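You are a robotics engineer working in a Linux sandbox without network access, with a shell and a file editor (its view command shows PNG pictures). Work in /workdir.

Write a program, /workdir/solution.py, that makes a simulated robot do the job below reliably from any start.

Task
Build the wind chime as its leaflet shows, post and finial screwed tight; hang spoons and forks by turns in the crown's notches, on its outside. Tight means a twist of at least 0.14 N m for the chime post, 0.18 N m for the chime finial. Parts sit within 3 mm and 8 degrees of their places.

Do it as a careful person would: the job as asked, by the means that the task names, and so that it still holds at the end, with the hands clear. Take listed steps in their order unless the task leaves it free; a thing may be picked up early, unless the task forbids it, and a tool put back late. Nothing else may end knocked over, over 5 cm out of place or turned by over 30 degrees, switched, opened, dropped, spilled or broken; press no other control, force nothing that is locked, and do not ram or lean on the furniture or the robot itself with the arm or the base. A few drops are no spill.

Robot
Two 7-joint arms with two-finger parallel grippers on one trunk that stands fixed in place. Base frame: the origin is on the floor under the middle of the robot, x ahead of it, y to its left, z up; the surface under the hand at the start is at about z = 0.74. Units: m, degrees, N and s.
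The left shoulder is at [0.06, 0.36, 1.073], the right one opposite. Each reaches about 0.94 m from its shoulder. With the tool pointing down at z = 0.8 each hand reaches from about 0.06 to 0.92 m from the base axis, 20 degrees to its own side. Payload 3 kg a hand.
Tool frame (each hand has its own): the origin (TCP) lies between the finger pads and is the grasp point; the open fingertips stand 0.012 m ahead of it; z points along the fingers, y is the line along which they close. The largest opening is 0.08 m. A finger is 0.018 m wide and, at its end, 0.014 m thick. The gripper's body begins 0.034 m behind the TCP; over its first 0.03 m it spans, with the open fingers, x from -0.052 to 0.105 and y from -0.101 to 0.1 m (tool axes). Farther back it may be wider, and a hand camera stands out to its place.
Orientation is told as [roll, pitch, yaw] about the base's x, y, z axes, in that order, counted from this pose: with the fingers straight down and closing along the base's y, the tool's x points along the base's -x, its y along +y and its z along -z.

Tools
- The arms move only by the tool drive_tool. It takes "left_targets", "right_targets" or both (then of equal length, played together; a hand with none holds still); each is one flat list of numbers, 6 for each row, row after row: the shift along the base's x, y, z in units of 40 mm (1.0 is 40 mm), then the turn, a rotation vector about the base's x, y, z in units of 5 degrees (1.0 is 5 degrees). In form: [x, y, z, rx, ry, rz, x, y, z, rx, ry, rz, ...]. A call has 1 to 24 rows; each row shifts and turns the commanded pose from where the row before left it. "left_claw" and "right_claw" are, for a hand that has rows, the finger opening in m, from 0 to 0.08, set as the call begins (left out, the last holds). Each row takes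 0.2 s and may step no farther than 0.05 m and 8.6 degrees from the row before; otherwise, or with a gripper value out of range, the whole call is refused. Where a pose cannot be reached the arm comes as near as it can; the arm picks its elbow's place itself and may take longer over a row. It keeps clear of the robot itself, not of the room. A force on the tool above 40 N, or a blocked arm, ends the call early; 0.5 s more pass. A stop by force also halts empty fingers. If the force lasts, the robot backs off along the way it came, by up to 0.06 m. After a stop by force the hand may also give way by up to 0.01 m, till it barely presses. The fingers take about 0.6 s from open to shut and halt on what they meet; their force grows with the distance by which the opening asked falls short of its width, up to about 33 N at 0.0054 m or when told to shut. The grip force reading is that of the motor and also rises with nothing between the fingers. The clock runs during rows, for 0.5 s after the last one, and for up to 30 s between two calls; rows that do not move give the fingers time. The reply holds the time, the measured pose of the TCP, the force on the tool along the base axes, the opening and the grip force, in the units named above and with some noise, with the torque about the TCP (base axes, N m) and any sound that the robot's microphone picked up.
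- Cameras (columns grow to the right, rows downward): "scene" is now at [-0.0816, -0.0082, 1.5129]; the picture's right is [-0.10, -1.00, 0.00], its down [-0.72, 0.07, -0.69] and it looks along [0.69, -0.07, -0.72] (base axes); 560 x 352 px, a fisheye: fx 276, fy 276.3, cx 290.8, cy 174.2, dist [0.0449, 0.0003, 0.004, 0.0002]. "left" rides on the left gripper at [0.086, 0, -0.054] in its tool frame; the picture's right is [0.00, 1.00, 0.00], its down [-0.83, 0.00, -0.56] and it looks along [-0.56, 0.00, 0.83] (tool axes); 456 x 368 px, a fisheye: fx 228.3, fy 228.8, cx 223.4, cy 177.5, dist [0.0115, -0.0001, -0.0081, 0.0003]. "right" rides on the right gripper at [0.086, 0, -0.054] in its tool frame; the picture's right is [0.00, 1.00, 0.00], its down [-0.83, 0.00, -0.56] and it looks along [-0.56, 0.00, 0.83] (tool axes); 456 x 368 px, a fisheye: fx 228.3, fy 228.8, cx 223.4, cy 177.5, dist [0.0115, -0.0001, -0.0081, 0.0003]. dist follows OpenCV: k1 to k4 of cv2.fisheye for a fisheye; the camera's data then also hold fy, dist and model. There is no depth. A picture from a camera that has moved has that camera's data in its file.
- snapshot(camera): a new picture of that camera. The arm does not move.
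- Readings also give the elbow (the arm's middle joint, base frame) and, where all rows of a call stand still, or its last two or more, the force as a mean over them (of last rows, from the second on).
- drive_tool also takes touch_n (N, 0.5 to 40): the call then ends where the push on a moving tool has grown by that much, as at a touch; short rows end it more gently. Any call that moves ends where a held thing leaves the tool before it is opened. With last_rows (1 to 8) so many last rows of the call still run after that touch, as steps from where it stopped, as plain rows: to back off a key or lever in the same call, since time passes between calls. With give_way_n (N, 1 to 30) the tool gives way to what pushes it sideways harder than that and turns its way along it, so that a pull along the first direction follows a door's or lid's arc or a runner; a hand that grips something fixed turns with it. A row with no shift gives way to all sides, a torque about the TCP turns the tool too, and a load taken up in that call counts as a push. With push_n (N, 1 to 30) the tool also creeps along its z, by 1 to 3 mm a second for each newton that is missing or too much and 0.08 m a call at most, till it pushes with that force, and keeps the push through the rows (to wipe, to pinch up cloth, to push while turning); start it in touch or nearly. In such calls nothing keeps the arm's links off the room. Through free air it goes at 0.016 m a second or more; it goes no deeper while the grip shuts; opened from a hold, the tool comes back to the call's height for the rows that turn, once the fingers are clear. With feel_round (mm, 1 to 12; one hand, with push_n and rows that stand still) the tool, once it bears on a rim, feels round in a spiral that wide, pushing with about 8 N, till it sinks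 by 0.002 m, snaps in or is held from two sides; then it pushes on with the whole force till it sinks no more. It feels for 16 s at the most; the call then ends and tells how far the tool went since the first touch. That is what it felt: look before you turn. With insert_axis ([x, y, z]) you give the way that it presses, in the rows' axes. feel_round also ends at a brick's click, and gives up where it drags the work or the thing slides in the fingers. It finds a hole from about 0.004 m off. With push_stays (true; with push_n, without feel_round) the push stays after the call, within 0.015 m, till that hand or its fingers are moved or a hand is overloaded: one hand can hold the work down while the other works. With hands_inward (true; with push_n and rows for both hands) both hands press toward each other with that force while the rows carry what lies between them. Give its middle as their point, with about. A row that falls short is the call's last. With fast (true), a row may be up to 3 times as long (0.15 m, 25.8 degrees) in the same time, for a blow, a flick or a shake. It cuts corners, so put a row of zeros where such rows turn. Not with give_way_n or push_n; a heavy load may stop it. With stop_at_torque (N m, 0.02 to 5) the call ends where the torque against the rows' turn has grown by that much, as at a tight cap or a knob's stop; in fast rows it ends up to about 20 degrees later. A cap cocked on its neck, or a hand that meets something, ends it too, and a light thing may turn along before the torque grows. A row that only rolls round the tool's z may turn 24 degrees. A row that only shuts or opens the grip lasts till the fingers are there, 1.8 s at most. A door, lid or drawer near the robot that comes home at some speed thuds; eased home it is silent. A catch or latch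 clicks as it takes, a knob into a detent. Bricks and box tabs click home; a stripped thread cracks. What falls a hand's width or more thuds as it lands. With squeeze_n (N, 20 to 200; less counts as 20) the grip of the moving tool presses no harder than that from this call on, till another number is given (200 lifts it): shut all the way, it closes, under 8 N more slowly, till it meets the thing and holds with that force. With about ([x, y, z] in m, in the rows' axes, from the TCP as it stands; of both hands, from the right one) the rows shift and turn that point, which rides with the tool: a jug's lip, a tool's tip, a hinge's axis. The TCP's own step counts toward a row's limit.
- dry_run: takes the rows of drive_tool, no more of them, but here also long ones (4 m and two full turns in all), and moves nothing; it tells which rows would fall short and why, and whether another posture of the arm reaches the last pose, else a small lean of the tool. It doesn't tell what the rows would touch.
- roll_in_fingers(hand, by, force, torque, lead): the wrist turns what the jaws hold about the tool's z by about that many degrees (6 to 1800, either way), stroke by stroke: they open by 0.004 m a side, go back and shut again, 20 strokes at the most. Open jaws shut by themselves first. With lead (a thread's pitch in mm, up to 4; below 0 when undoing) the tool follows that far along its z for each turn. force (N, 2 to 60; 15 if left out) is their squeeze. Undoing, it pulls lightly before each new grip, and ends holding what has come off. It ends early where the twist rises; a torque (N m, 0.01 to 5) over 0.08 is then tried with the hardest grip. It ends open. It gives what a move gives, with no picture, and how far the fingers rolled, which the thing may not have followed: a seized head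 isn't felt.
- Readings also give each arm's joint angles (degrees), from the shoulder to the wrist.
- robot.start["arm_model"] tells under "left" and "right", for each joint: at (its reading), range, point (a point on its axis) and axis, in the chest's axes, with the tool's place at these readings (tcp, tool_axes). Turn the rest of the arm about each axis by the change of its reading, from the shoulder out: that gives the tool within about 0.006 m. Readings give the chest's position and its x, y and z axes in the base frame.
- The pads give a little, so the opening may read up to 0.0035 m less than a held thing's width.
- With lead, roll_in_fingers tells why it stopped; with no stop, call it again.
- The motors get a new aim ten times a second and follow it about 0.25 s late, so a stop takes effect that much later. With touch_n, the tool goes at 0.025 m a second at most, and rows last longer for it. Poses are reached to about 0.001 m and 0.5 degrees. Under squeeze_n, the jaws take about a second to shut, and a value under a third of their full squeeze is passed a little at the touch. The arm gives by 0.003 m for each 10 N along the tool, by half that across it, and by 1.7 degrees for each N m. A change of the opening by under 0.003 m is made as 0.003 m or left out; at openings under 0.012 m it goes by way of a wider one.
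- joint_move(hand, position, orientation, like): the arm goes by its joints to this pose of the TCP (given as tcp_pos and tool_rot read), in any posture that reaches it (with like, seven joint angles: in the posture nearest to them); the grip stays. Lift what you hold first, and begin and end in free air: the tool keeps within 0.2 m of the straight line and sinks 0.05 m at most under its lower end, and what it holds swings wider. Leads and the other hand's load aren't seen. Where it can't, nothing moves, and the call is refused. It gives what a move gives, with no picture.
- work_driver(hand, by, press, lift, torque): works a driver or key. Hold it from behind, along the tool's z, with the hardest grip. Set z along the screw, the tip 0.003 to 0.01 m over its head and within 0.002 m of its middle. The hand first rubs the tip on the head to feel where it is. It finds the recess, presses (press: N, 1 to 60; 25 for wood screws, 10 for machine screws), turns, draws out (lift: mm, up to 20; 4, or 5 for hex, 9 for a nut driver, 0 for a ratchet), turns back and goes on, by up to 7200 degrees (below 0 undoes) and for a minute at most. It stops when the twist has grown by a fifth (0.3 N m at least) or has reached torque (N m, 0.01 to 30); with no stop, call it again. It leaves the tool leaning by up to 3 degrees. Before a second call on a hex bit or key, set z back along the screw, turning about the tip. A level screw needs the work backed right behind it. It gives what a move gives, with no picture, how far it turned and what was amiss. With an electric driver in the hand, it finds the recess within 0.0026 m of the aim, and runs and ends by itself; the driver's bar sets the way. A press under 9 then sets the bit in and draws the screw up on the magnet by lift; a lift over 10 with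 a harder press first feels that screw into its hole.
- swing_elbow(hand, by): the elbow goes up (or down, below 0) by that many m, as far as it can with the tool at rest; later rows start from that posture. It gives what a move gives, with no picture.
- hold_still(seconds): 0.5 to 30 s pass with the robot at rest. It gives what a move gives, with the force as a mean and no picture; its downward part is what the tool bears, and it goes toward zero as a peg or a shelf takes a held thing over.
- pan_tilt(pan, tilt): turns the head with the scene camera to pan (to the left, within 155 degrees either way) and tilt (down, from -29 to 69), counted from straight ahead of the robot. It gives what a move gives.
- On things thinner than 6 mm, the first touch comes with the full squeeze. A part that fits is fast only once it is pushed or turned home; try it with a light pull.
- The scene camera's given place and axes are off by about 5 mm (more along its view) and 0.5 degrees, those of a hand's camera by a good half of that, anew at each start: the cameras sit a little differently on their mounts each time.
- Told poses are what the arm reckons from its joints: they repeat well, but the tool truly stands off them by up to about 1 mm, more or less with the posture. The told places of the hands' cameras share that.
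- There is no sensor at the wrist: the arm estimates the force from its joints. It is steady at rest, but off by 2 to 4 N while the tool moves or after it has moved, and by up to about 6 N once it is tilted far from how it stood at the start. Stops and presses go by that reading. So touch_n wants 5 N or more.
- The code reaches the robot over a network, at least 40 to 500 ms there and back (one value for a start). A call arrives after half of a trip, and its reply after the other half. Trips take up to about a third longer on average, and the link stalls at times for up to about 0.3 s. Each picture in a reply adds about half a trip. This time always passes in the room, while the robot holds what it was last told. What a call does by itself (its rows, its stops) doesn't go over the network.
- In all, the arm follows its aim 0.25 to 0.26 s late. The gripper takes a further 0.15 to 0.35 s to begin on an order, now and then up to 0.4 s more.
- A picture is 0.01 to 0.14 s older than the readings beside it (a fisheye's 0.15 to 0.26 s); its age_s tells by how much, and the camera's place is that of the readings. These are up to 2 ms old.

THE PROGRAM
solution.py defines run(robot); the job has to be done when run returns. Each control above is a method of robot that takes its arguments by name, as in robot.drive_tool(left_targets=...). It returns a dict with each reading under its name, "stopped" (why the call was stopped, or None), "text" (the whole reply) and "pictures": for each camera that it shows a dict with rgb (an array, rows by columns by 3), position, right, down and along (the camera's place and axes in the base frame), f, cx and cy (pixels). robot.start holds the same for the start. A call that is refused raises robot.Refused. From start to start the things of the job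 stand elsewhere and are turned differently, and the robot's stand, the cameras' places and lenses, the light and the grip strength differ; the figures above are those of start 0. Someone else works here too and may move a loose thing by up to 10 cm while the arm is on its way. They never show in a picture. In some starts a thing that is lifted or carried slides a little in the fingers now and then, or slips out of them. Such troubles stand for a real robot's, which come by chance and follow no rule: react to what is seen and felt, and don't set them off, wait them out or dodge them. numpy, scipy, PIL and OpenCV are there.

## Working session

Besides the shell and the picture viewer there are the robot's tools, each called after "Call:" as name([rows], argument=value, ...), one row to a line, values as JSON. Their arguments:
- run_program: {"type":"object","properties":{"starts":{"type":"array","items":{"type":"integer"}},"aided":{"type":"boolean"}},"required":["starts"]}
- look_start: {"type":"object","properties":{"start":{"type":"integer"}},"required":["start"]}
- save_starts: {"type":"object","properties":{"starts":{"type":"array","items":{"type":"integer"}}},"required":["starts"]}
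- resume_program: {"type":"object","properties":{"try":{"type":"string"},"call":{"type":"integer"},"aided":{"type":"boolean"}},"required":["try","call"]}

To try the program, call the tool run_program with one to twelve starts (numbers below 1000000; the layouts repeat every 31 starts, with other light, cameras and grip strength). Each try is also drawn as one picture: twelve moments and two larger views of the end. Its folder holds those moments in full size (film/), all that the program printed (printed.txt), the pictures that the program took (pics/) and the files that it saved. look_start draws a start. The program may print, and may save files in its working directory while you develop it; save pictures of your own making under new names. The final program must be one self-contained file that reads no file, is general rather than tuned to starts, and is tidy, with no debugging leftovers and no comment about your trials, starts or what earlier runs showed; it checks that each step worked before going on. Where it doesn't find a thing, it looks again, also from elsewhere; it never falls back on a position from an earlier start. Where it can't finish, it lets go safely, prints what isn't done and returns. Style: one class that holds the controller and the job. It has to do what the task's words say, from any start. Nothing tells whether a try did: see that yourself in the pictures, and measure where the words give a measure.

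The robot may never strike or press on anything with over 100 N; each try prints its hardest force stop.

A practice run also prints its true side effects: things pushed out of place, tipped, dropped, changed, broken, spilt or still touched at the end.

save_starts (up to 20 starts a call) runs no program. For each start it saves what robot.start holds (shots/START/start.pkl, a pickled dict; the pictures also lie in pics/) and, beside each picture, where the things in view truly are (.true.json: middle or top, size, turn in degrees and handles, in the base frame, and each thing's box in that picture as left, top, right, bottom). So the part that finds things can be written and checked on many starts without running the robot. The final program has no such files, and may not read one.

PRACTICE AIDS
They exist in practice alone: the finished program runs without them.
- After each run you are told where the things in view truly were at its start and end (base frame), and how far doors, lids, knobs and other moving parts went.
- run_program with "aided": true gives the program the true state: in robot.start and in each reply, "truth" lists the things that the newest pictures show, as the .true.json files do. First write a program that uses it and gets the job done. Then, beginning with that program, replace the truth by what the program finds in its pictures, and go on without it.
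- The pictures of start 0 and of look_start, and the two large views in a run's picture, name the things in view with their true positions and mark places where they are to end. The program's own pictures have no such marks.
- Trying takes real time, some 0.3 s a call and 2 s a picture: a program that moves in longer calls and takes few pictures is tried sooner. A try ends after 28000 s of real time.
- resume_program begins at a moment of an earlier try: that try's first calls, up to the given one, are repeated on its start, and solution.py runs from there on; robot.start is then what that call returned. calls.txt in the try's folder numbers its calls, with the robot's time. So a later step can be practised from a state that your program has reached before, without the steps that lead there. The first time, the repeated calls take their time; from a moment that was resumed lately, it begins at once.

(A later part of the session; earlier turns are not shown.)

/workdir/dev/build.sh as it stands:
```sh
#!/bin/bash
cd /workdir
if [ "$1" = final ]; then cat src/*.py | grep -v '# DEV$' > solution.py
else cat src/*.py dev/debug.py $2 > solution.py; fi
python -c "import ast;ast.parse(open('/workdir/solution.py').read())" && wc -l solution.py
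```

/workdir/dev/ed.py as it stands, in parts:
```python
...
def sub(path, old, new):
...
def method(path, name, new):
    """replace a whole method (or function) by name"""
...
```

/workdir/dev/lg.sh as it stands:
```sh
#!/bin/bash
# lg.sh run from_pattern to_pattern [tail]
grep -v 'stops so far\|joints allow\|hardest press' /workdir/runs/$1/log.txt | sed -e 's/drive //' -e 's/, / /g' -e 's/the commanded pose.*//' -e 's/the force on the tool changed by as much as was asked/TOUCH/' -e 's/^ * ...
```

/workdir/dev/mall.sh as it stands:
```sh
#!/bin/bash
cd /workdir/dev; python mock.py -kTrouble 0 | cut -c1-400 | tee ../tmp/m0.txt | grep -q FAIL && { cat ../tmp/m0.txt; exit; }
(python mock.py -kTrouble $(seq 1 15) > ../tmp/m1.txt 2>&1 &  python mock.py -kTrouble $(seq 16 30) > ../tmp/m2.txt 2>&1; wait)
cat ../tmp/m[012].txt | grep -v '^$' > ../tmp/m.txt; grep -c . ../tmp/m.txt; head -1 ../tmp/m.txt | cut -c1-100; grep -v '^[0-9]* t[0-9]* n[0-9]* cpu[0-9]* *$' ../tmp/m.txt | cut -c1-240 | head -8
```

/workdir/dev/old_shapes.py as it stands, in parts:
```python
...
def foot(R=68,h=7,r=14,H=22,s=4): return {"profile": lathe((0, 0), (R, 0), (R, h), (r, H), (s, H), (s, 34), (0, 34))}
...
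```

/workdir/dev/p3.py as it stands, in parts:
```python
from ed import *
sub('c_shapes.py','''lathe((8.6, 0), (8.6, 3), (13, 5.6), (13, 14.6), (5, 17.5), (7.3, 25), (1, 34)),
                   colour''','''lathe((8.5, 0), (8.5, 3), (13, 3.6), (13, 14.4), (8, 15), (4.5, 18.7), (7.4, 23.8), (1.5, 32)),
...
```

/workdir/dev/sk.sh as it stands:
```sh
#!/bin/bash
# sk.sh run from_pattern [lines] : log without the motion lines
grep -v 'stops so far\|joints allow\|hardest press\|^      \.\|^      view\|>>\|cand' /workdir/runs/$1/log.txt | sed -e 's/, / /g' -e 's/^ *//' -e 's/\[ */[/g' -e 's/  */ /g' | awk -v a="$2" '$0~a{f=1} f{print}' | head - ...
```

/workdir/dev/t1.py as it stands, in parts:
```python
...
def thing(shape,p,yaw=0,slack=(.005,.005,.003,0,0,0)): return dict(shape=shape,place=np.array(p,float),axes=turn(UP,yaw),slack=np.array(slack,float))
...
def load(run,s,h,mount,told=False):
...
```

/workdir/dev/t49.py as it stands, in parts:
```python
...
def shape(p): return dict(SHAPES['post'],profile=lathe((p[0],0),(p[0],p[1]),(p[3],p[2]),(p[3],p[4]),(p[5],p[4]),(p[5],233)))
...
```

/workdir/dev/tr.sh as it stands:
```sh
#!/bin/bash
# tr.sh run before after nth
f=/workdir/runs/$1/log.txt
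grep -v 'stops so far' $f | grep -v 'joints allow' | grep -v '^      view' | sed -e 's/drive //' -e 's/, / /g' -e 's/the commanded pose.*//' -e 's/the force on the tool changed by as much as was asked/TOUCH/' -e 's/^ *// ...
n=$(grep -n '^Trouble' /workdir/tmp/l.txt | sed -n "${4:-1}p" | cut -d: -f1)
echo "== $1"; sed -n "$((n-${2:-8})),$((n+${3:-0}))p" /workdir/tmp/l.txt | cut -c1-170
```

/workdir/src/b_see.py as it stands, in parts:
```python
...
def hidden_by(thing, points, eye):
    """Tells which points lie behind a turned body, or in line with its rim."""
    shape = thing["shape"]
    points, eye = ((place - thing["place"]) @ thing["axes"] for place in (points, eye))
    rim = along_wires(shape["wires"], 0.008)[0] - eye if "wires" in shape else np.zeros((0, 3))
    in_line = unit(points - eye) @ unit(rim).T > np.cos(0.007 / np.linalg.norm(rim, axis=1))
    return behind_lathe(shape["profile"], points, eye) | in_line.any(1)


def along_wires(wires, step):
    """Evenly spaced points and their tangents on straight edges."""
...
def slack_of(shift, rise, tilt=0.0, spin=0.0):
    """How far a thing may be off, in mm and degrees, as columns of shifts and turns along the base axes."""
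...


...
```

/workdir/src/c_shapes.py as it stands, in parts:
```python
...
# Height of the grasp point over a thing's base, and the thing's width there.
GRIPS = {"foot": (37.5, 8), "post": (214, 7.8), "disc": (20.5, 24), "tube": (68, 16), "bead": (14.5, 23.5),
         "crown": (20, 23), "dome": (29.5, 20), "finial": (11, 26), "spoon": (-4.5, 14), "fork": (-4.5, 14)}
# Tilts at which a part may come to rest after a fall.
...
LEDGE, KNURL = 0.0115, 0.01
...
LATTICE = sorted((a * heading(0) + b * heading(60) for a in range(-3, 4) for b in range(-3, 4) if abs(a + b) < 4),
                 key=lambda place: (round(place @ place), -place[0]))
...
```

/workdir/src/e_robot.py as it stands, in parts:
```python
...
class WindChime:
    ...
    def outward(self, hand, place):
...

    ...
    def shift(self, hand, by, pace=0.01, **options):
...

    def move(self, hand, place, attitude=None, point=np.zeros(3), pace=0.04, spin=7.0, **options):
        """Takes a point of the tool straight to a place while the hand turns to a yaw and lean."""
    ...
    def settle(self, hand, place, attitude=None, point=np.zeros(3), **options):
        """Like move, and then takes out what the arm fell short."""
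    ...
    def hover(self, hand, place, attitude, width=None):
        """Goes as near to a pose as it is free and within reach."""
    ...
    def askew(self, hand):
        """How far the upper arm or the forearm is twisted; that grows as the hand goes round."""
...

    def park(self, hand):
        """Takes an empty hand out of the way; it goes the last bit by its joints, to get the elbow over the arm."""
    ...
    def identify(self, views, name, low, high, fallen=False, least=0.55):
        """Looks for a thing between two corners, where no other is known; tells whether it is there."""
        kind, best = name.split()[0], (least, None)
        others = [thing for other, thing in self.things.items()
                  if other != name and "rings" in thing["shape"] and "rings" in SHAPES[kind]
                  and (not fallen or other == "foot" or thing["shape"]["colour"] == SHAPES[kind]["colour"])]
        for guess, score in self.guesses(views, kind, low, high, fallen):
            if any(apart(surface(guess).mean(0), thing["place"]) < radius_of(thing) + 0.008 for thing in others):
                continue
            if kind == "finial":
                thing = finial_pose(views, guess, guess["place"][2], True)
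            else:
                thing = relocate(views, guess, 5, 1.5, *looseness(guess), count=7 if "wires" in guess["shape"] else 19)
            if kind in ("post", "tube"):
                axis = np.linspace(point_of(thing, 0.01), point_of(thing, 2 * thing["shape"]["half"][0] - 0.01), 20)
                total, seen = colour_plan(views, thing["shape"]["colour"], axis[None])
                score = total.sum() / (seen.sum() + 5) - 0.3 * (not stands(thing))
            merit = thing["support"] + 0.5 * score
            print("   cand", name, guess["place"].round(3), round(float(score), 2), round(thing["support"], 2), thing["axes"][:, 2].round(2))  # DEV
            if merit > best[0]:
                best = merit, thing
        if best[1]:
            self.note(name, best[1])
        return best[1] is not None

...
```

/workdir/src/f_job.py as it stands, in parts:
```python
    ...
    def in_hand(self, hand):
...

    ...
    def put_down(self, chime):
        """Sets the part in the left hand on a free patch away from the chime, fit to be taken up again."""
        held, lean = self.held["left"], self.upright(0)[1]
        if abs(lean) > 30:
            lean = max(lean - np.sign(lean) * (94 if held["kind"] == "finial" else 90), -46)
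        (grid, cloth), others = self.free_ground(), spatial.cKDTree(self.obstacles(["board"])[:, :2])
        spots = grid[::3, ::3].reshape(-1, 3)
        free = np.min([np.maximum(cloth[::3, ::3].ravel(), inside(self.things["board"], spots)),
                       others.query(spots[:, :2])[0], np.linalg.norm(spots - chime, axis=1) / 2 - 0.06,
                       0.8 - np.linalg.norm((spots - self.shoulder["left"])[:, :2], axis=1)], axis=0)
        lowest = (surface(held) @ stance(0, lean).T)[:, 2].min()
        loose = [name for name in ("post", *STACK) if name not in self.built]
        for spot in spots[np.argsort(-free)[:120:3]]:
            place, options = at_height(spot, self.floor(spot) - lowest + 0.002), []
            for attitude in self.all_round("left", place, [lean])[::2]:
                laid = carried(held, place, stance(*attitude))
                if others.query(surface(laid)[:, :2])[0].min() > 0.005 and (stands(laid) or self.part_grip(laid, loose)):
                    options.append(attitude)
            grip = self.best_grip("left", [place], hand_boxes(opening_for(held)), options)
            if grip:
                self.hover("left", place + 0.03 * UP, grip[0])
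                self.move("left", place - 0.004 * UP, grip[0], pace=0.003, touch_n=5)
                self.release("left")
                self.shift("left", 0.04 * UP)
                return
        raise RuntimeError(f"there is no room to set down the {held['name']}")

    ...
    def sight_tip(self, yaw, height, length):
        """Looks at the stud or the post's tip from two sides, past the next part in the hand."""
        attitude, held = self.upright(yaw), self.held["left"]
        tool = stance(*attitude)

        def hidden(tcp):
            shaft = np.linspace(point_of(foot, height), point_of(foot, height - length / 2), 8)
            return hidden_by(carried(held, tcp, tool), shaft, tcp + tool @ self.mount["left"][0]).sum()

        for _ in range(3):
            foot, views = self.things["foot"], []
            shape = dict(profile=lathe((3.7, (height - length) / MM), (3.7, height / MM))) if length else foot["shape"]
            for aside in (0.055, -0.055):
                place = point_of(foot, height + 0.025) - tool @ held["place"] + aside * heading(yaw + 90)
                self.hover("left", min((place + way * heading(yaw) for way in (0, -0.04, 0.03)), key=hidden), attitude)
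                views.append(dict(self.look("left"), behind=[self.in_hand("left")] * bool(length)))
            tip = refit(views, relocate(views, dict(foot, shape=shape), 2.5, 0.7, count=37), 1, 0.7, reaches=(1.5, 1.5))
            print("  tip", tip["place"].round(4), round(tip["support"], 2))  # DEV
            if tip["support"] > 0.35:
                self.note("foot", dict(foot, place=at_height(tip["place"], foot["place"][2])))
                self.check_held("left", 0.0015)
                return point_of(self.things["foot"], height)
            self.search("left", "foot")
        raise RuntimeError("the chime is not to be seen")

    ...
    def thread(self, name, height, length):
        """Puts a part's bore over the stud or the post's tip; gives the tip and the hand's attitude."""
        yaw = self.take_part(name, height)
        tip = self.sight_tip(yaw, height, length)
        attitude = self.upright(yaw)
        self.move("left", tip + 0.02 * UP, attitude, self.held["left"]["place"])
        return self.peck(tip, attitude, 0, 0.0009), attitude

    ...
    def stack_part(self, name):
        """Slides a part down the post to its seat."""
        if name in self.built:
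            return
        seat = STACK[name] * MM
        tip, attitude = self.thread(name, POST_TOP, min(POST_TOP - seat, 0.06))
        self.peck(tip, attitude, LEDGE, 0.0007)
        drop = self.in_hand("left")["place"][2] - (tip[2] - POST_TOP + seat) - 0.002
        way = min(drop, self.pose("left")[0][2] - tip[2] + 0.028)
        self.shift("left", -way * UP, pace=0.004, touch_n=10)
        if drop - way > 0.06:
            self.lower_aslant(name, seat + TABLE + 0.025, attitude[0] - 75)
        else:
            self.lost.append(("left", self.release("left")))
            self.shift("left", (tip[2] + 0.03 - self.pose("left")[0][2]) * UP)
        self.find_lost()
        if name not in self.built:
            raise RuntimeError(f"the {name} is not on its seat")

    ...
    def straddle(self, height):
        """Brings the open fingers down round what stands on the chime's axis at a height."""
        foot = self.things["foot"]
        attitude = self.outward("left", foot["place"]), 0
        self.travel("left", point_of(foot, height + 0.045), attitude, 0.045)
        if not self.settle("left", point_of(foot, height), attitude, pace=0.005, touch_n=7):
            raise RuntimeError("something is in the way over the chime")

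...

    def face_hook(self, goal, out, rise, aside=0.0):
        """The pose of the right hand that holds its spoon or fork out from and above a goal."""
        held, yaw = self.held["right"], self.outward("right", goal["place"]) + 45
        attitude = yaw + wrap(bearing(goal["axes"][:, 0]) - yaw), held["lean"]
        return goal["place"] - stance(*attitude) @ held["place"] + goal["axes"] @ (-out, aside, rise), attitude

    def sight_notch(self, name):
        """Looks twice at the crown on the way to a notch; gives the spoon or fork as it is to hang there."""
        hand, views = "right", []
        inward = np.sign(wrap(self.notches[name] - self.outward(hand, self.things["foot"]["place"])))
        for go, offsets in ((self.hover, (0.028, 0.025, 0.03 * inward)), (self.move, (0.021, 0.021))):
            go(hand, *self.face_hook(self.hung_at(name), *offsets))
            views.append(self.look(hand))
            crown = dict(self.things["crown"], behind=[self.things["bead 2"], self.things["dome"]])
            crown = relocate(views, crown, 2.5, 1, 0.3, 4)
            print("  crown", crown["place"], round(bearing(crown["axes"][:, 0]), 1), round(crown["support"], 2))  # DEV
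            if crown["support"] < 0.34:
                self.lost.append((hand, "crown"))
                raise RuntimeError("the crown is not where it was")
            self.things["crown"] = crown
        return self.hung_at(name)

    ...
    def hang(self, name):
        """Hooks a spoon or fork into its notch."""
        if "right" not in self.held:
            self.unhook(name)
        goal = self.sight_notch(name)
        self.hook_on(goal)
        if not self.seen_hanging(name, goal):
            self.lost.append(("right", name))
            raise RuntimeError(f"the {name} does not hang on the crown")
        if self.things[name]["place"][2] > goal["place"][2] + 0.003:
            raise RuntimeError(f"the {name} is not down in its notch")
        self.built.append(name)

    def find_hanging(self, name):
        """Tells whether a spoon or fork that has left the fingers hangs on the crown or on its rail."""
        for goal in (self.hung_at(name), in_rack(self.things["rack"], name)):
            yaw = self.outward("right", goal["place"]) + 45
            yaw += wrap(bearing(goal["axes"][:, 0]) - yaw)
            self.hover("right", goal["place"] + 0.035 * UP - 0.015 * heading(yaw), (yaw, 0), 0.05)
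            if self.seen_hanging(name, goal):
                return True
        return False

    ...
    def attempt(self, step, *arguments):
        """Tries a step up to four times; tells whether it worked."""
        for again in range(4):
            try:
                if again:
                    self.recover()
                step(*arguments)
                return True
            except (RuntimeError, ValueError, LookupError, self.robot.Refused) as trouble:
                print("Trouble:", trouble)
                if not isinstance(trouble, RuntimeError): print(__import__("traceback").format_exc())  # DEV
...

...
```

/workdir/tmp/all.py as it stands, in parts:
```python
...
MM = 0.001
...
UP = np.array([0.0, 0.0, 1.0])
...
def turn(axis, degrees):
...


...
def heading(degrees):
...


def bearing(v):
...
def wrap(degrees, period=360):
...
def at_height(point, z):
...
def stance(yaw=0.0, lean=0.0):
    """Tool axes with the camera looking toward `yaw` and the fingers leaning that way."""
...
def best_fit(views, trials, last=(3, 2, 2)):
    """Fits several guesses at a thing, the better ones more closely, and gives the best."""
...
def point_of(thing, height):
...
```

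```bash
cd /workdir; cat > dev/pk.py <<'EOF'
import re,glob,sys,numpy as np
R={}
for f in sorted(glob.glob('/workdir/runs/%s*/log.txt'%sys.argv[1])):
    name=None; P=[]
    def flush():
        for lv in ('0','0.0115'):
            Q=[p for p in P if p[0]==lv]
            if Q: R.setdefault((name,lv),[]).append((len(Q),Q[-1][1],Q[-1][2],f.split('start')[1][:-8],[q[2][2] for q in Q[:-1]]))
    for l in open(f):
        m=re.match(r'\s+#\d+ thread (\w+)',l)
        if m: flush(); name=m.group(1); P=[]
        m=re.match(r'  peck ([\d.]+) \[(.*?)\] \[(.*?)\]',l)
        if m: P.append((m.group(1),np.array(m.group(2).split(),float),np.array(m.group(3).split(),float)))
    flush()
for k in sorted(R):
    A=R[k]; stuck=sum((a[4] for a in A),[])
    print(k[0],k[1],' '.join(str(a[0]) if a[0]==1 else '%d(%.1f,%.1f)%s'%(a[0],*a[2][:2],'@'+a[3] if a[0]>6 else '') for a in A),'| stuck',np.percentile(stuck,[0,50,100]).round(1) if stuck else '','ok',np.percentile([a[2][2] for a in A if a[0]<37],[0,100]).round(1))
EOF
python dev/pk.py 034; grep -h "sunk" runs/034*/log.txt | sed 's/.*\[//; s/\]//' | awk '{printf "%.1f ",$3}'
```

```text
bead 0 1 1 1 1 5(-0.7,0.7) 5(-0.5,0.8) 1 1 1 1 5(-0.8,0.3) 1 12(-1.2,0.4)@39 1 1 1 1 5(-0.8,0.7) 1 1 6(-0.3,-0.4) 1 12(-1.3,0.4)@44 5(-0.2,0.6) | stuck [-1.3  0.4  1.6] ok [-6.9 -5.5]
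bead 0.0115 1 5(-0.3,0.6) 1 1 6(-0.2,-0.5) 11(-0.4,-1.2)@35 1 1 1 6(0.1,-0.6) 1 1 6(-0.1,-0.9) 7(-1.0,0.4)@39 1 1 5(-0.2,0.7) 6(-0.4,-0.2) 1 3(0.1,0.9) 5(-0.1,0.5) 5(-0.4,0.6) 1 6(-0.4,-0.9) | stuck [-12.4 -11.6  -8.6] ok [-18.5 -16.7]
crown 0 1 1 1 1 1 1 1 1 1 1 1 1 | stuck  ok [-7.  -5.5]
crown 0.0115 1 10(-0.3,1.0)@34 1 1 2(1.3,-0.1) 1 3(0.5,0.9) 1 1 7(-0.8,-0.5)@42 2(0.3,0.2) 7(-0.2,0.3)@44 | stuck [-13.5 -12.9 -12.6] ok [-18.2 -17.2]
disc 0 1 1 1 1 1 1 1 1 1 1 1 1 1 | stuck  ok [-7.4 -5.8]
disc 0.0115 37(-1.6,-0.1)@33 9(0.9,-0.1)@33 5(-0.2,0.5) 1 6(-0.2,-0.9) 5(-0.5,0.2) 6(-0.8,-0.5) 5(-0.3,0.7) 6(-0.1,-0.9) 1 1 5(-0.2,0.5) 1 | stuck [-13.3 -12.   -8.5] ok [-18.3 -17.2]
dome 0 1 1 1 1 1 1 1 3(0.6,0.0) 1 1 1 1 | stuck [-1.6 -1.1 -0.6] ok [-6.9 -5.5]
dome 0.0115 3(-0.0,0.3) 4(-0.3,-0.1) 3(0.1,0.5) 9(1.2,-0.8)@36 2(0.7,-0.2) 1 2(0.1,0.1) 9(0.7,-0.1)@40 8(1.3,0.7)@41 2(0.2,0.1) 3(0.1,0.6) 5(-0.1,0.4) | stuck [-14.9 -12.2  -6.4] ok [-18.5 -15.9]
finial 0 1 1 1 1 1 1 1 1 1 | stuck  ok [-6.1 -5.1]
post 0 1 1 1 2(0.5,0.0) 1 1 1 1 1 1 1 1 | stuck [-1.7 -1.7 -1.7] ok [-7.  -5.4]
tube 0 1 1 1 1 1 1 1 1 1 1 1 1 | stuck  ok [-6.9 -5.8]
tube 0.0115 1 14(2.1,0.0)@34 3(0.6,0.3) 1 1 2(0.3,-0.5) 1 5(-0.3,0.8) 3(0.2,1.0) 1 1 11(0.1,-1.2)@44 | stuck [-13.2 -12.3 -11.9] ok [-18. -17.]
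9.0 6.1 8.5 5.1 8.3 5.4 10.1 5.7 9.7 5.7 9.4 5.4 10.1 9.8 5.4 9.3 10.2 9.9 5.4 10.0 5.2 
```

```bash
cd /workdir; for s in 33 34 35 37 38 40 43 44; do echo -n "$s hung: "; grep "  hung" runs/034_start$s/log.txt | sed 's/[][]/ /g' | awk '{printf "%.1f ",$4}'; echo -n " hook: "; grep "  hook" runs/034_start$s/log.txt | sed 's/[][]/ /g' | awk '{printf "%.1f ",$4}'; echo; done; dev/sk.sh 034_start37 "hang fork 1" 40 | grep -E "close fork|crown|held|hook |hung|Trouble" | cut -c1-100 | head -19
```

```text
33 hung: -1.4 -0.6 -0.4 -0.7 -1.3 -0.1 -0.8 1.9  hook: -0.3 -0.4 0.4 0.2 -0.4 -0.1 0.6 0.2 
34 hung: 1.5 0.1 4.4 1.0 -1.6 -1.3 -2.9 -0.3 0.7  hook: 1.2 0.2 0.1 0.2 0.1 0.7 -0.6 0.2 0.3 
35 hung: -0.3 -0.5 0.3 0.4 0.7 0.2 -0.6 -0.8  hook: -0.1 -0.2 -0.1 -0.4 0.9 0.7 -0.1 0.4 
37 hung: 0.4 1.2 0.5 0.0 1.0 -1.0 0.3 0.1  hook: 0.3 0.9 0.9 -0.5 5.9 6.1 5.9 6.1 5.7 5.3 5.2 4.2 4.5 4.6 1.7 -0.5 -0.2 -0.1 
38 hung: 0.6 -3.5 -0.5 -2.5 -3.1 -0.3 -2.5 -1.6  hook: 0.4 0.9 -0.3 0.0 -0.1 0.3 0.7 0.5 
40 hung: -0.3 -0.3 -0.1 1.9 -1.2 -3.0 0.1 -0.3  hook: -0.3 0.2 -0.1 0.2 -0.2 -0.6 0.1 -0.0 
43 hung: -0.0 -1.7 -1.9 -1.4 -1.2 -2.9 -1.5 -1.0  hook: 0.1 -0.4 -0.8 -0.4 0.1 0.2 0.4 2.8 0.6 
44 hung: 0.0 -1.7 -1.4 -1.0 -0.5 0.0 -2.3 0.1  hook: 0.0 -0.5 0.2 -0.3 0.2 0.1 -0.1 7.3 -0.7 
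#618 unhook fork 1
close fork 1 [0.7549 -0.3 0.8976] [0.003 0.003 1. ] 0.64
close fork 1 [0.7566 -0.2992 0.895 ] [0.006 0.005 1. ] 0.64
close fork 1 [0.755 -0.2997 0.8986] [-0.003 0.002 1. ] 0.63
crown [0.6551 -0.0825 0.9169] 30.0 0.55
crown [0.6558 -0.084 0.9161] 30.6 0.43
#645 check_held right
held [0.1 -0. 0.8] [0.3 -0.3 -0.2] 0.61
hook [-0.2474 -0.0297 5.9024]
hook [1.8173 0.1659 6.1038]
hook [0.5141 1.9361 5.9027]
hook [0.511 -1.6778 6.1027]
hook [-1.2462 1.9774 5.7033]
hook [-0.9339 -1.6588 5.3033]
hook [-1.6513 0.7381 5.2033]
Trouble: the fork 1 does not hook on
crown [0.656 -0.0835 0.9172] 32.4 0.4
crown [0.6566 -0.0837 0.9178] 34.5 0.4
#682 check_held right
```

```bash
cd /workdir; grep -n "Trouble" runs/034_start41/log.txt | head -1; dev/tr.sh 034_start41 400 0 1 | grep -E "take_part|tip |search|held|cand foot.* 0\.[5-9]" | tail -14 | cut -c1-120; dev/tr.sh 034_start36 12 0 3 | cut -c1-140
```

```text
780:Trouble: the chime is not to be seen
tip [ 0.6445 -0.1256  0.7394] 0.0
#438 search left foot
cand foot [0.518 0.012 0.74 ] 0.29 0.2 [0. 0. 1.]
cand foot [ 0.521 -0.033  0.74 ] 0.19 0.18 [0. 0. 1.]
cand foot [0.869 0.5   0.74 ] 0.37 0.21 [0. 0. 1.]
cand foot [ 0.503 -0.271  0.74 ] 0.36 0.21 [0. 0. 1.]
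cand foot [0.926 0.341 0.74 ] 0.33 0.21 [0. 0. 1.]
cand foot [ 0.509 -0.205  0.74 ] 0.27 0.23 [0. 0. 1.]
cand foot [0.674 0.371 0.74 ] 0.22 0.22 [0. 0. 1.]
cand foot [ 0.641 -0.13   0.74 ] 0.6 0.57 [0. 0. 1.]
cand foot [0.626 0.383 0.74 ] 0.38 0.34 [0. 0. 1.]
cand foot [0.869 0.383 0.74 ] 0.36 0.25 [0. 0. 1.]
cand foot [0.776 0.512 0.74 ] 0.31 0.26 [0. 0. 1.]
cand foot [0.941 0.521 0.74 ] 0.29 0.18 [0. 0. 1.]
== 034_start36
.613 r t1324 [0.7071 -0.2312 0.8903] [-0.1 0.0 -4.7] F [0.1 -0.3 -0.9] Tz 0.18 w 0.0302 0.1 q 1 32 12 102 -9 47 21
close spoon 2 [ 0.7056 -0.2311  0.8975] [0.002 0.005 1.   ] 0.56
.615 r t1326 [0.7055 -0.2314 0.8932] [-0.1 0.0 -4.7] F [0.0 -0.6 -2.1] Tz 0.1 w 0.0302 0.1 q 0 32 12 102 -8 47 21
.616 r t1328 [0.7055 -0.2315 0.8931] [0.4 0.2 -4.7] F [-0.2 -0.9 -2.4] Tz 0.06 w 0.014 32.3 q 0 32 12 102 -8 48 21
.617 r t1330 [0.7054 -0.2313 0.9094] [0.4 0.2 -4.7] F [1.2 0.0 -1.2] Tz -0.03 w 0.014 31.8 q 0 30 12 102 -8 49 20
.618 r t1332 [0.6869 -0.2302 0.9087] [0.4 0.2 -4.7] F [1.0 0.9 -2.7] Tz 0.3 w 0.014 32.0 q 0 27 13 106 -7 47 21
.619 r t1334 [0.6866 -0.2293 0.9493] [0.4 0.2 -4.7] F [-1.0 2.0 -2.8] Tz 0.21 w 0.014 32.1 q 0 24 13 105 -6 52 20
#619 sight_notch spoon 2
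.620 r t1336 [0.6869 -0.2297 1.0642] [-0.1 -0.1 -4.6] F [-1.9 0.8 -1.5] Tz 0.09 w 0.014 32.0 q 0 17 14 98 -4 66 19
.621 r t1340 [0.5591 -0.0799 1.0642] [-0.1 0.2 23.3] F [-0.5 0.8 -1.0] Tz 0.15 w 0.0 22.7 q 7 5 23 114 -2 62 8
>> 621 heard: thud
>> 621 stopped in row 17 (right hand): the held thing left the tool; 
Trouble: the spoon 2 slipped out of the fingers
```

```bash
cd /workdir; for s in 37 34 38; do echo -n "$s: "; grep -E "^  crown|seat crown" runs/034_start$s/log.txt | sed 's/[][]/ /g' | awk '/^  crown/{printf "%s(%s) ",$5,$6}'; echo; done; grep -E "^  crown" runs/034_start37/log.txt | sed 's/[][]/ /g' | awk '{printf "%.1f,%.1f ",($2-0.656)*1000,($3+0.086)*1000}'; ls runs/034_start37
```

```text
37: 29.7(0.59) 29.7(0.59) 30.0(0.6) 29.8(0.59) 29.9(0.6) 29.7(0.6) 29.6(0.55) 29.5(0.53) 30.0(0.55) 30.6(0.43) 32.4(0.4) 34.5(0.4) 37.4(0.49) 38.9(0.53) 38.7(0.55) 38.7(0.54) 39.1(0.54) 38.7(0.49) 
34: 23.5(0.62) 23.4(0.61) 23.2(0.63) 23.1(0.6) 23.2(0.62) 23.1(0.61) 23.3(0.59) 23.1(0.6) 23.0(0.55) 23.2(0.53) 22.9(0.55) 23.0(0.52) 23.4(0.58) 23.4(0.56) 23.0(0.58) 22.9(0.56) 24.4(0.55) 24.0(0.49) 
38: 29.7(0.57) 29.7(0.57) 29.9(0.55) 29.7(0.58) 29.7(0.5) 29.7(0.45) 28.8(0.52) 29.3(0.54) 30.2(0.52) 29.8(0.5) 29.2(0.5) 29.4(0.49) 29.9(0.53) 29.7(0.5) 30.0(0.48) 29.6(0.42) 
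-0.7,2.8 -1.0,3.0 -0.8,3.4 -1.0,3.3 -1.4,3.4 -1.3,3.0 -0.9,3.2 -0.7,3.3 -0.9,3.5 -0.2,2.0 0.0,2.5 0.6,2.3 -2.1,0.2 -1.1,0.7 -0.4,0.4 -0.5,0.1 -1.5,0.3 -0.7,0.0 calls.txt
film.png
log.txt
printed.txt
solution.py
state_0.pkl
state_113.pkl
state_179.pkl
state_240.pkl
state_280.pkl
state_314.pkl
state_352.pkl
state_409.pkl
state_41.pkl
state_444.pkl
state_506.pkl
state_509.pkl
state_534.pkl
state_564.pkl
state_590.pkl
state_618.pkl
state_675.pkl
state_676.pkl
state_704.pkl
state_740.pkl
state_771.pkl
state_796.pkl
```

```bash
cd /workdir; dev/lg.sh 034_start37 "sight_notch fork 1" "hook \\\\[" 30 125 | grep -v view; python - <<'EOF'
import pickle,numpy as np
s=pickle.load(open('/workdir/runs/034_start37/state_618.pkl','rb')); print({k:round(v) for k,v in s['notches'].items()}, s['things']['foot']['place'], s['things']['crown']['place'])
EOF
```

```text
#634 sight_notch fork 1
.635 r t1444 [0.7388 -0.3071 1.152] [0.2 -0.1 25.9] F [1.7 0.2 -1.3] Tz -0.02 w 0.014 25.8 q -2 24 8 74 -3 82 -20
.636 r t1450 [0.7028 -0.1709 1.1524] [0.1 -0.4 120.1] F [-0.1 0.0 0.0] Tz 0.03 w 0.014 26.4 q -2 22 23 78 -8 82 -99
.637 r t1456 [0.6673 -0.0334 1.1523] [0.1 -0.4 -145.3] F [-0.2 -0.4 -1.0] Tz -0.15 w 0.014 25.6 q 2 30 38 70 -18 86 -177
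.638 r t1459 [0.6518 0.0228 1.1514] [0.1 -0.5 -105.7] F [1.2 -0.4 -1.9] Tz -0.1 w 0.014 26.1 q 3 38 49 63 -28 90 -209
.639 r t1463 [0.6535 0.0243 0.9719] [0.1 -0.5 -105.7] F [-0.9 0.7 -0.1] Tz -0.04 w 0.014 25.7 q -1 43 46 84 -32 67 -204
crown [0.6551 -0.0825 0.9169] 30.0 0.55
.641 r t1469 [0.661 0.0195 0.9716] [-0.2 -0.2 158.6] F [0.3 0.2 -1.1] Tz -0.06 w 0.014 25.8 q 9 38 30 84 -20 64 -116
.642 r t1475 [0.6678 0.0151 0.9723] [0.0 -0.5 62.9] F [0.4 1.0 -0.4] Tz 0.01 w 0.014 26.0 q 21 35 14 83 -9 62 -26
.643 r t1480 [0.6747 0.0103 0.9714] [-0.2 -0.3 -32.9] F [1.8 1.0 -2.3] Tz -0.13 w 0.014 26.5 q 33 36 -2 82 1 63 64
.644 r t1485 [0.6802 0.0071 0.9718] [-0.3 -0.1 -104.9] F [0.5 0.9 -1.9] Tz 0.01 w 0.014 25.9 q 63 46 -46 79 34 69 119
crown [0.6558 -0.084 0.9161] 30.6 0.43
#645 hook_on .
#645 check_held right
held [0.1 -0. 0.8] [0.3 -0.3 -0.2] 0.61
.647 r t1489 [0.6748 -0.0127 0.9642] [0.1 -0.6 -104.3] F [0.2 1.5 -1.3] Tz -0.13 w 0.014 26.5 q 64 44 -47 84 33 67 117
.648 r t1490 [0.6737 -0.012 0.9641] [0.1 -0.6 -104.3] F [0.0 0.7 -1.6] Tz -0.09 w 0.014 26.1 q 64 44 -47 84 33 66 117
.649 r t1493 [0.6742 -0.0117 0.951] [0.1 -0.6 -104.3] F [0.0 0.5 -1.4] Tz -0.07 w 0.014 25.6 q 64 45 -46 85 33 65 116
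>> 649 stopped in row 10 (right hand): TOUCH; 
hook [-0.2474 -0.0297 5.9024]
{'spoon 1': -61, 'spoon 2': 29, 'spoon 3': 119, 'spoon 4': 209, 'fork 1': -106, 'fork 2': -16, 'fork 3': 74, 'fork 4': 164} [ 0.65465974 -0.08272681  0.74017975] [ 0.65527973 -0.0827143   0.91694934]
```

```bash
cd /workdir; cat > dev/t66.py <<'EOF'
import re,glob,numpy as np
R={}; N={}
for f in sorted(glob.glob('/workdir/runs/0[23][0-9]*/log.txt')):
    if int(f[14:17])<27: continue
    name={}
    for l in open(f):
        m=re.match(r'\s+#\d+ grasp (\w+) (\w+)',l)
        if m: cur=m.group(2)
        m=re.match(r'  held \[(.*?)\] \[(.*?)\] ([\d.]+)',l)
        if m:
            d=np.array(m.group(1).split(),float); r=np.linalg.norm(np.array(m.group(2).split(),float)[:2]); N[cur]=N.get(cur,0)+1
            if (abs(d[2])>3 or r>4): R.setdefault(cur,[]).append('%.0f/%.0f°'%(d[2],r))
for k in N: print(k,N[k],*R.get(k,[]))
EOF
python dev/t66.py; grep -h "slipped" runs/02[7-9]*/log.txt runs/03*/log.txt | awk '{print $3}' | sort | uniq -c | tr '\n' ' '; grep -h -c "grasp right [sf][po][or]" runs/02[7-9]*/log.txt runs/03*/log.txt | paste -sd+ | bc
```

```text
      5 bead       2 disc       2 dome      15 finial       3 fork       1 post       1 spoon       1 tube Traceback (most recent call last):
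  File "/workdir/dev/t66.py", line 11, in <module>
    d=np.array(m.group(1).split(),float); r=np.linalg.norm(np.array(m.group(2).split(),float)[:2]); N[cur]=N.get(cur,0)+1
                                                           ~~~~~~~~^^^^^^^^^^^^^^^^^^^^^^^^^^
ValueError: could not convert string to float: ']'
bash: bc: command not found
```

```bash
cd /workdir; sed -i "s/m=re.match(r'  held \\\\\[(.\*?)\\\\\] /m=re.match(r'  held \\\\[([^]]*?)\\\\] /" dev/t66.py; python - <<'EOF'
import re,glob,numpy as np
R={}; N={}
for f in sorted(glob.glob('/workdir/runs/0[23][0-9]*/log.txt')):
    if int(f[14:17])<27: continue
    for l in open(f):
        m=re.match(r'\s+#\d+ grasp (\w+) (\w+)',l)
        if m: cur=m.group(2)
        m=re.match(r'  held \[([^]]*)\] \[([^]]*)\] ([\d.]+)',l)
        if m:
            d=np.array(m.group(1).split(),float); r=np.linalg.norm(np.array(m.group(2).split(),float)[:2]); N[cur]=N.get(cur,0)+1
            if (abs(d[2])>3 or r>4): R.setdefault(cur,[]).append('%.0f/%.0f°'%(d[2],r))
for k in N: print(k,N[k],*R.get(k,[]))
EOF
```

```text
post 76 -3/1° -11/1°
disc 73
tube 60
bead 115 -6/1°
crown 56 -5/0° -4/0°
dome 48 -4/1°
finial 43
spoon 82 3/4°
fork 77
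```

```bash
cd /workdir/dev; python - <<'EOF'
from ed import *
sub('c_shapes','"post": (214, 7.8), "disc": (20.5, 24), "tube": (68, 16), "bead": (14.5, 23.5)','"post": (210, 7.8), "disc": (20.5, 24), "tube": (63, 16), "bead": (13.5, 23.5)')
sub('c_shapes','"dome": (29.5, 20), "finial": (11, 26), "spoon": (-4.5, 14), "fork": (-4.5, 14)','"dome": (29, 20), "finial": (11, 26), "spoon": (-6, 14), "fork": (-6, 14)')
sub('f_job','''                self.move("left", place - 0.004 * UP, grip[0], pace=0.003, touch_n=5)
''','''                self.move("left", place + 0.004 * UP, grip[0], pace=0.004, touch_n=8)
                self.shift("left", -0.008 * UP, pace=0.001, touch_n=5)
''')
sub('b_see','''    rim = along_wires(shape["wires"], 0.008)[0] - eye if "wires" in shape else np.zeros((0, 3))
''','''    rim = along_wires(shape.get("wires", np.zeros((0, 4, 3))), 0.008)[0] * (1, 1, 0) + 0.007 * UP - eye
''')
sub('b_see','np.cos(0.007 / np.linalg.norm(rim','np.cos(0.008 / np.linalg.norm(rim')
sub('f_job','''            for aside in (0.055, -0.055):
                place = point_of(foot, height + 0.025) - tool @ held["place"] + aside * heading(yaw + 90)
                self.hover("left", min((place + way * heading(yaw) for way in (0, -0.04, 0.03)), key=hidden), attitude)
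''','''            for side in (1, -1):
                offsets = MM * np.multiply([(0, 55, 25), (-40, 55, 25), (30, 55, 25), (-20, 105, 0)], (1, side, 1))
                places = point_of(foot, height) - tool @ held["place"] + offsets @ turn(UP, yaw).T
                self.hover("left", min(places, key=hidden), attitude)
''')
method('f_job','peck','''
    def peck(self, tip, attitude, level, offsets):
        """Lowers the held part's bore past an edge at a level under the tip, trying places round about."""
        base, axes = self.held["left"]["place"], turn(UP, attitude[0])
        for way in offsets:
            aim = tip + axes @ way + (0.0045 - level) * UP
            self.settle("left", aim, None if level or way.any() else attitude, base, pace=0.006)
            self.shift("left", -0.011 * UP, pace=0.001, touch_n=5)
            reached = self.in_hand("left")["place"]
            print("  peck", level, (way[:2] * 1000).round(1), ((reached - tip) @ axes * 1000).round(1), self.reading["left_wrist_force"], bool(self.reading["stopped"]))  # DEV
            if tip[2] - reached[2] > level + 0.0043:
                return at_height(reached, tip[2])
            self.shift("left", (aim[2] - reached[2]) * UP)
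        self.shift("left", 0.03 * UP)
        raise RuntimeError(f"the {self.held['left']['name']} does not go on")
''')
sub('f_job','self.peck(tip, attitude, 0, 0.0009)','self.peck(tip, attitude, 0, 0.0009 * np.array(LATTICE))')
sub('f_job','self.peck(tip, attitude, LEDGE, 0.0007)','self.peck(tip, attitude, LEDGE, [0.0007 * way + 0.0004 * k * heading(30) for k in (0, 1, -1) for way in LATTICE[:19]])')
sub('f_job','''        attitude = self.outward("left", foot["place"]), 0
        self.travel''','''        attitude = self.outward("left", foot["place"]), 0
        if self.askew("left") > 35:
            self.park("left")
        self.travel''')
method('f_job','face_hook','''
    def facing(self, piece):
        """The yaw at which the right hand faces a hanging spoon or fork."""
        yaw, now = bearing(piece["axes"][:, 0]), self.attitude("right")[0]
        middle = now if abs(wrap(yaw - now)) < 20 else self.outward("right", piece["place"]) + 45
        return middle + wrap(yaw - middle)

    def face_hook(self, goal, out, rise, aside=0.0):
        """The pose of the right hand that holds its spoon or fork out from and above a goal."""
        held = self.held["right"]
        attitude = self.facing(goal), held["lean"]
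        return goal["place"] - stance(*attitude) @ held["place"] + goal["axes"] @ (-out, aside, rise), attitude
''')
sub('f_job','''            yaw = self.outward("right", goal["place"]) + 45
            yaw += wrap(bearing(goal["axes"][:, 0]) - yaw)
''','''            yaw = self.facing(goal)
''')
sub('f_job','''            crown = relocate(views, crown, 2.5, 1, 0.3, 4)
''','''            crown = relocate(views, crown, 2.5, 1, 0.3, 4, spins=(0, -9, 9, -18, 18))
''')
sub('f_job','goal["place"][2] + 0.003:','goal["place"][2] + 0.0045:')
sub('f_job','''"""Tries a step up to four times; tells whether it worked."""
        for again in range(4):''','''"""Tries a step up to seven times; tells whether it worked."""
        for again in range(7):''')
method('d_room','relocate','''
def relocate(views, thing, step, rise, tilt=0.0, spin=0.0, count=19, lifts=(0,), spins=(0,)):
    """Like refit, but from places some mm apart round about, since an outline may catch on the wrong edges."""
    return best_fit(views, [dict(thing, place=thing["place"] + MM * (step * way + lift * UP),
                                 axes=turn(UP, degrees) @ thing["axes"], slack=slack_of(step, rise, tilt, spin),
                                 doubt=0.02 * np.linalg.norm(way) + 0.002 * abs(degrees))
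                            for way in LATTICE[:count] for lift in lifts for degrees in spins])
''')
sub('f_job','2.5, 1, 0.3, 4, spins','2.5, 1, 0.3, 4, 7, spins')
EOF
cd ..; dev/build.sh dev; timeout 500 dev/mall.sh 2>&1 | tail -6 | cut -c1-200
```

```text
1866 solution.py
31
0 t1274 n453 cpu4  
13 t1295 n465 cpu14 [('wrist', 'right', 135), ('wrist', 'right', 135)] 
```

```bash
cd /workdir && ls && wc -l solution.py src/*.py
```

```text
dev
pics
runs
shots
solution.py
src
src_027
src_030
src_031
start0
tmp
  1866 solution.py
    53 src/a_head.py
   339 src/b_see.py
    98 src/c_shapes.py
   180 src/d_room.py
   426 src/e_robot.py
   702 src/f_job.py
  3664 total
```

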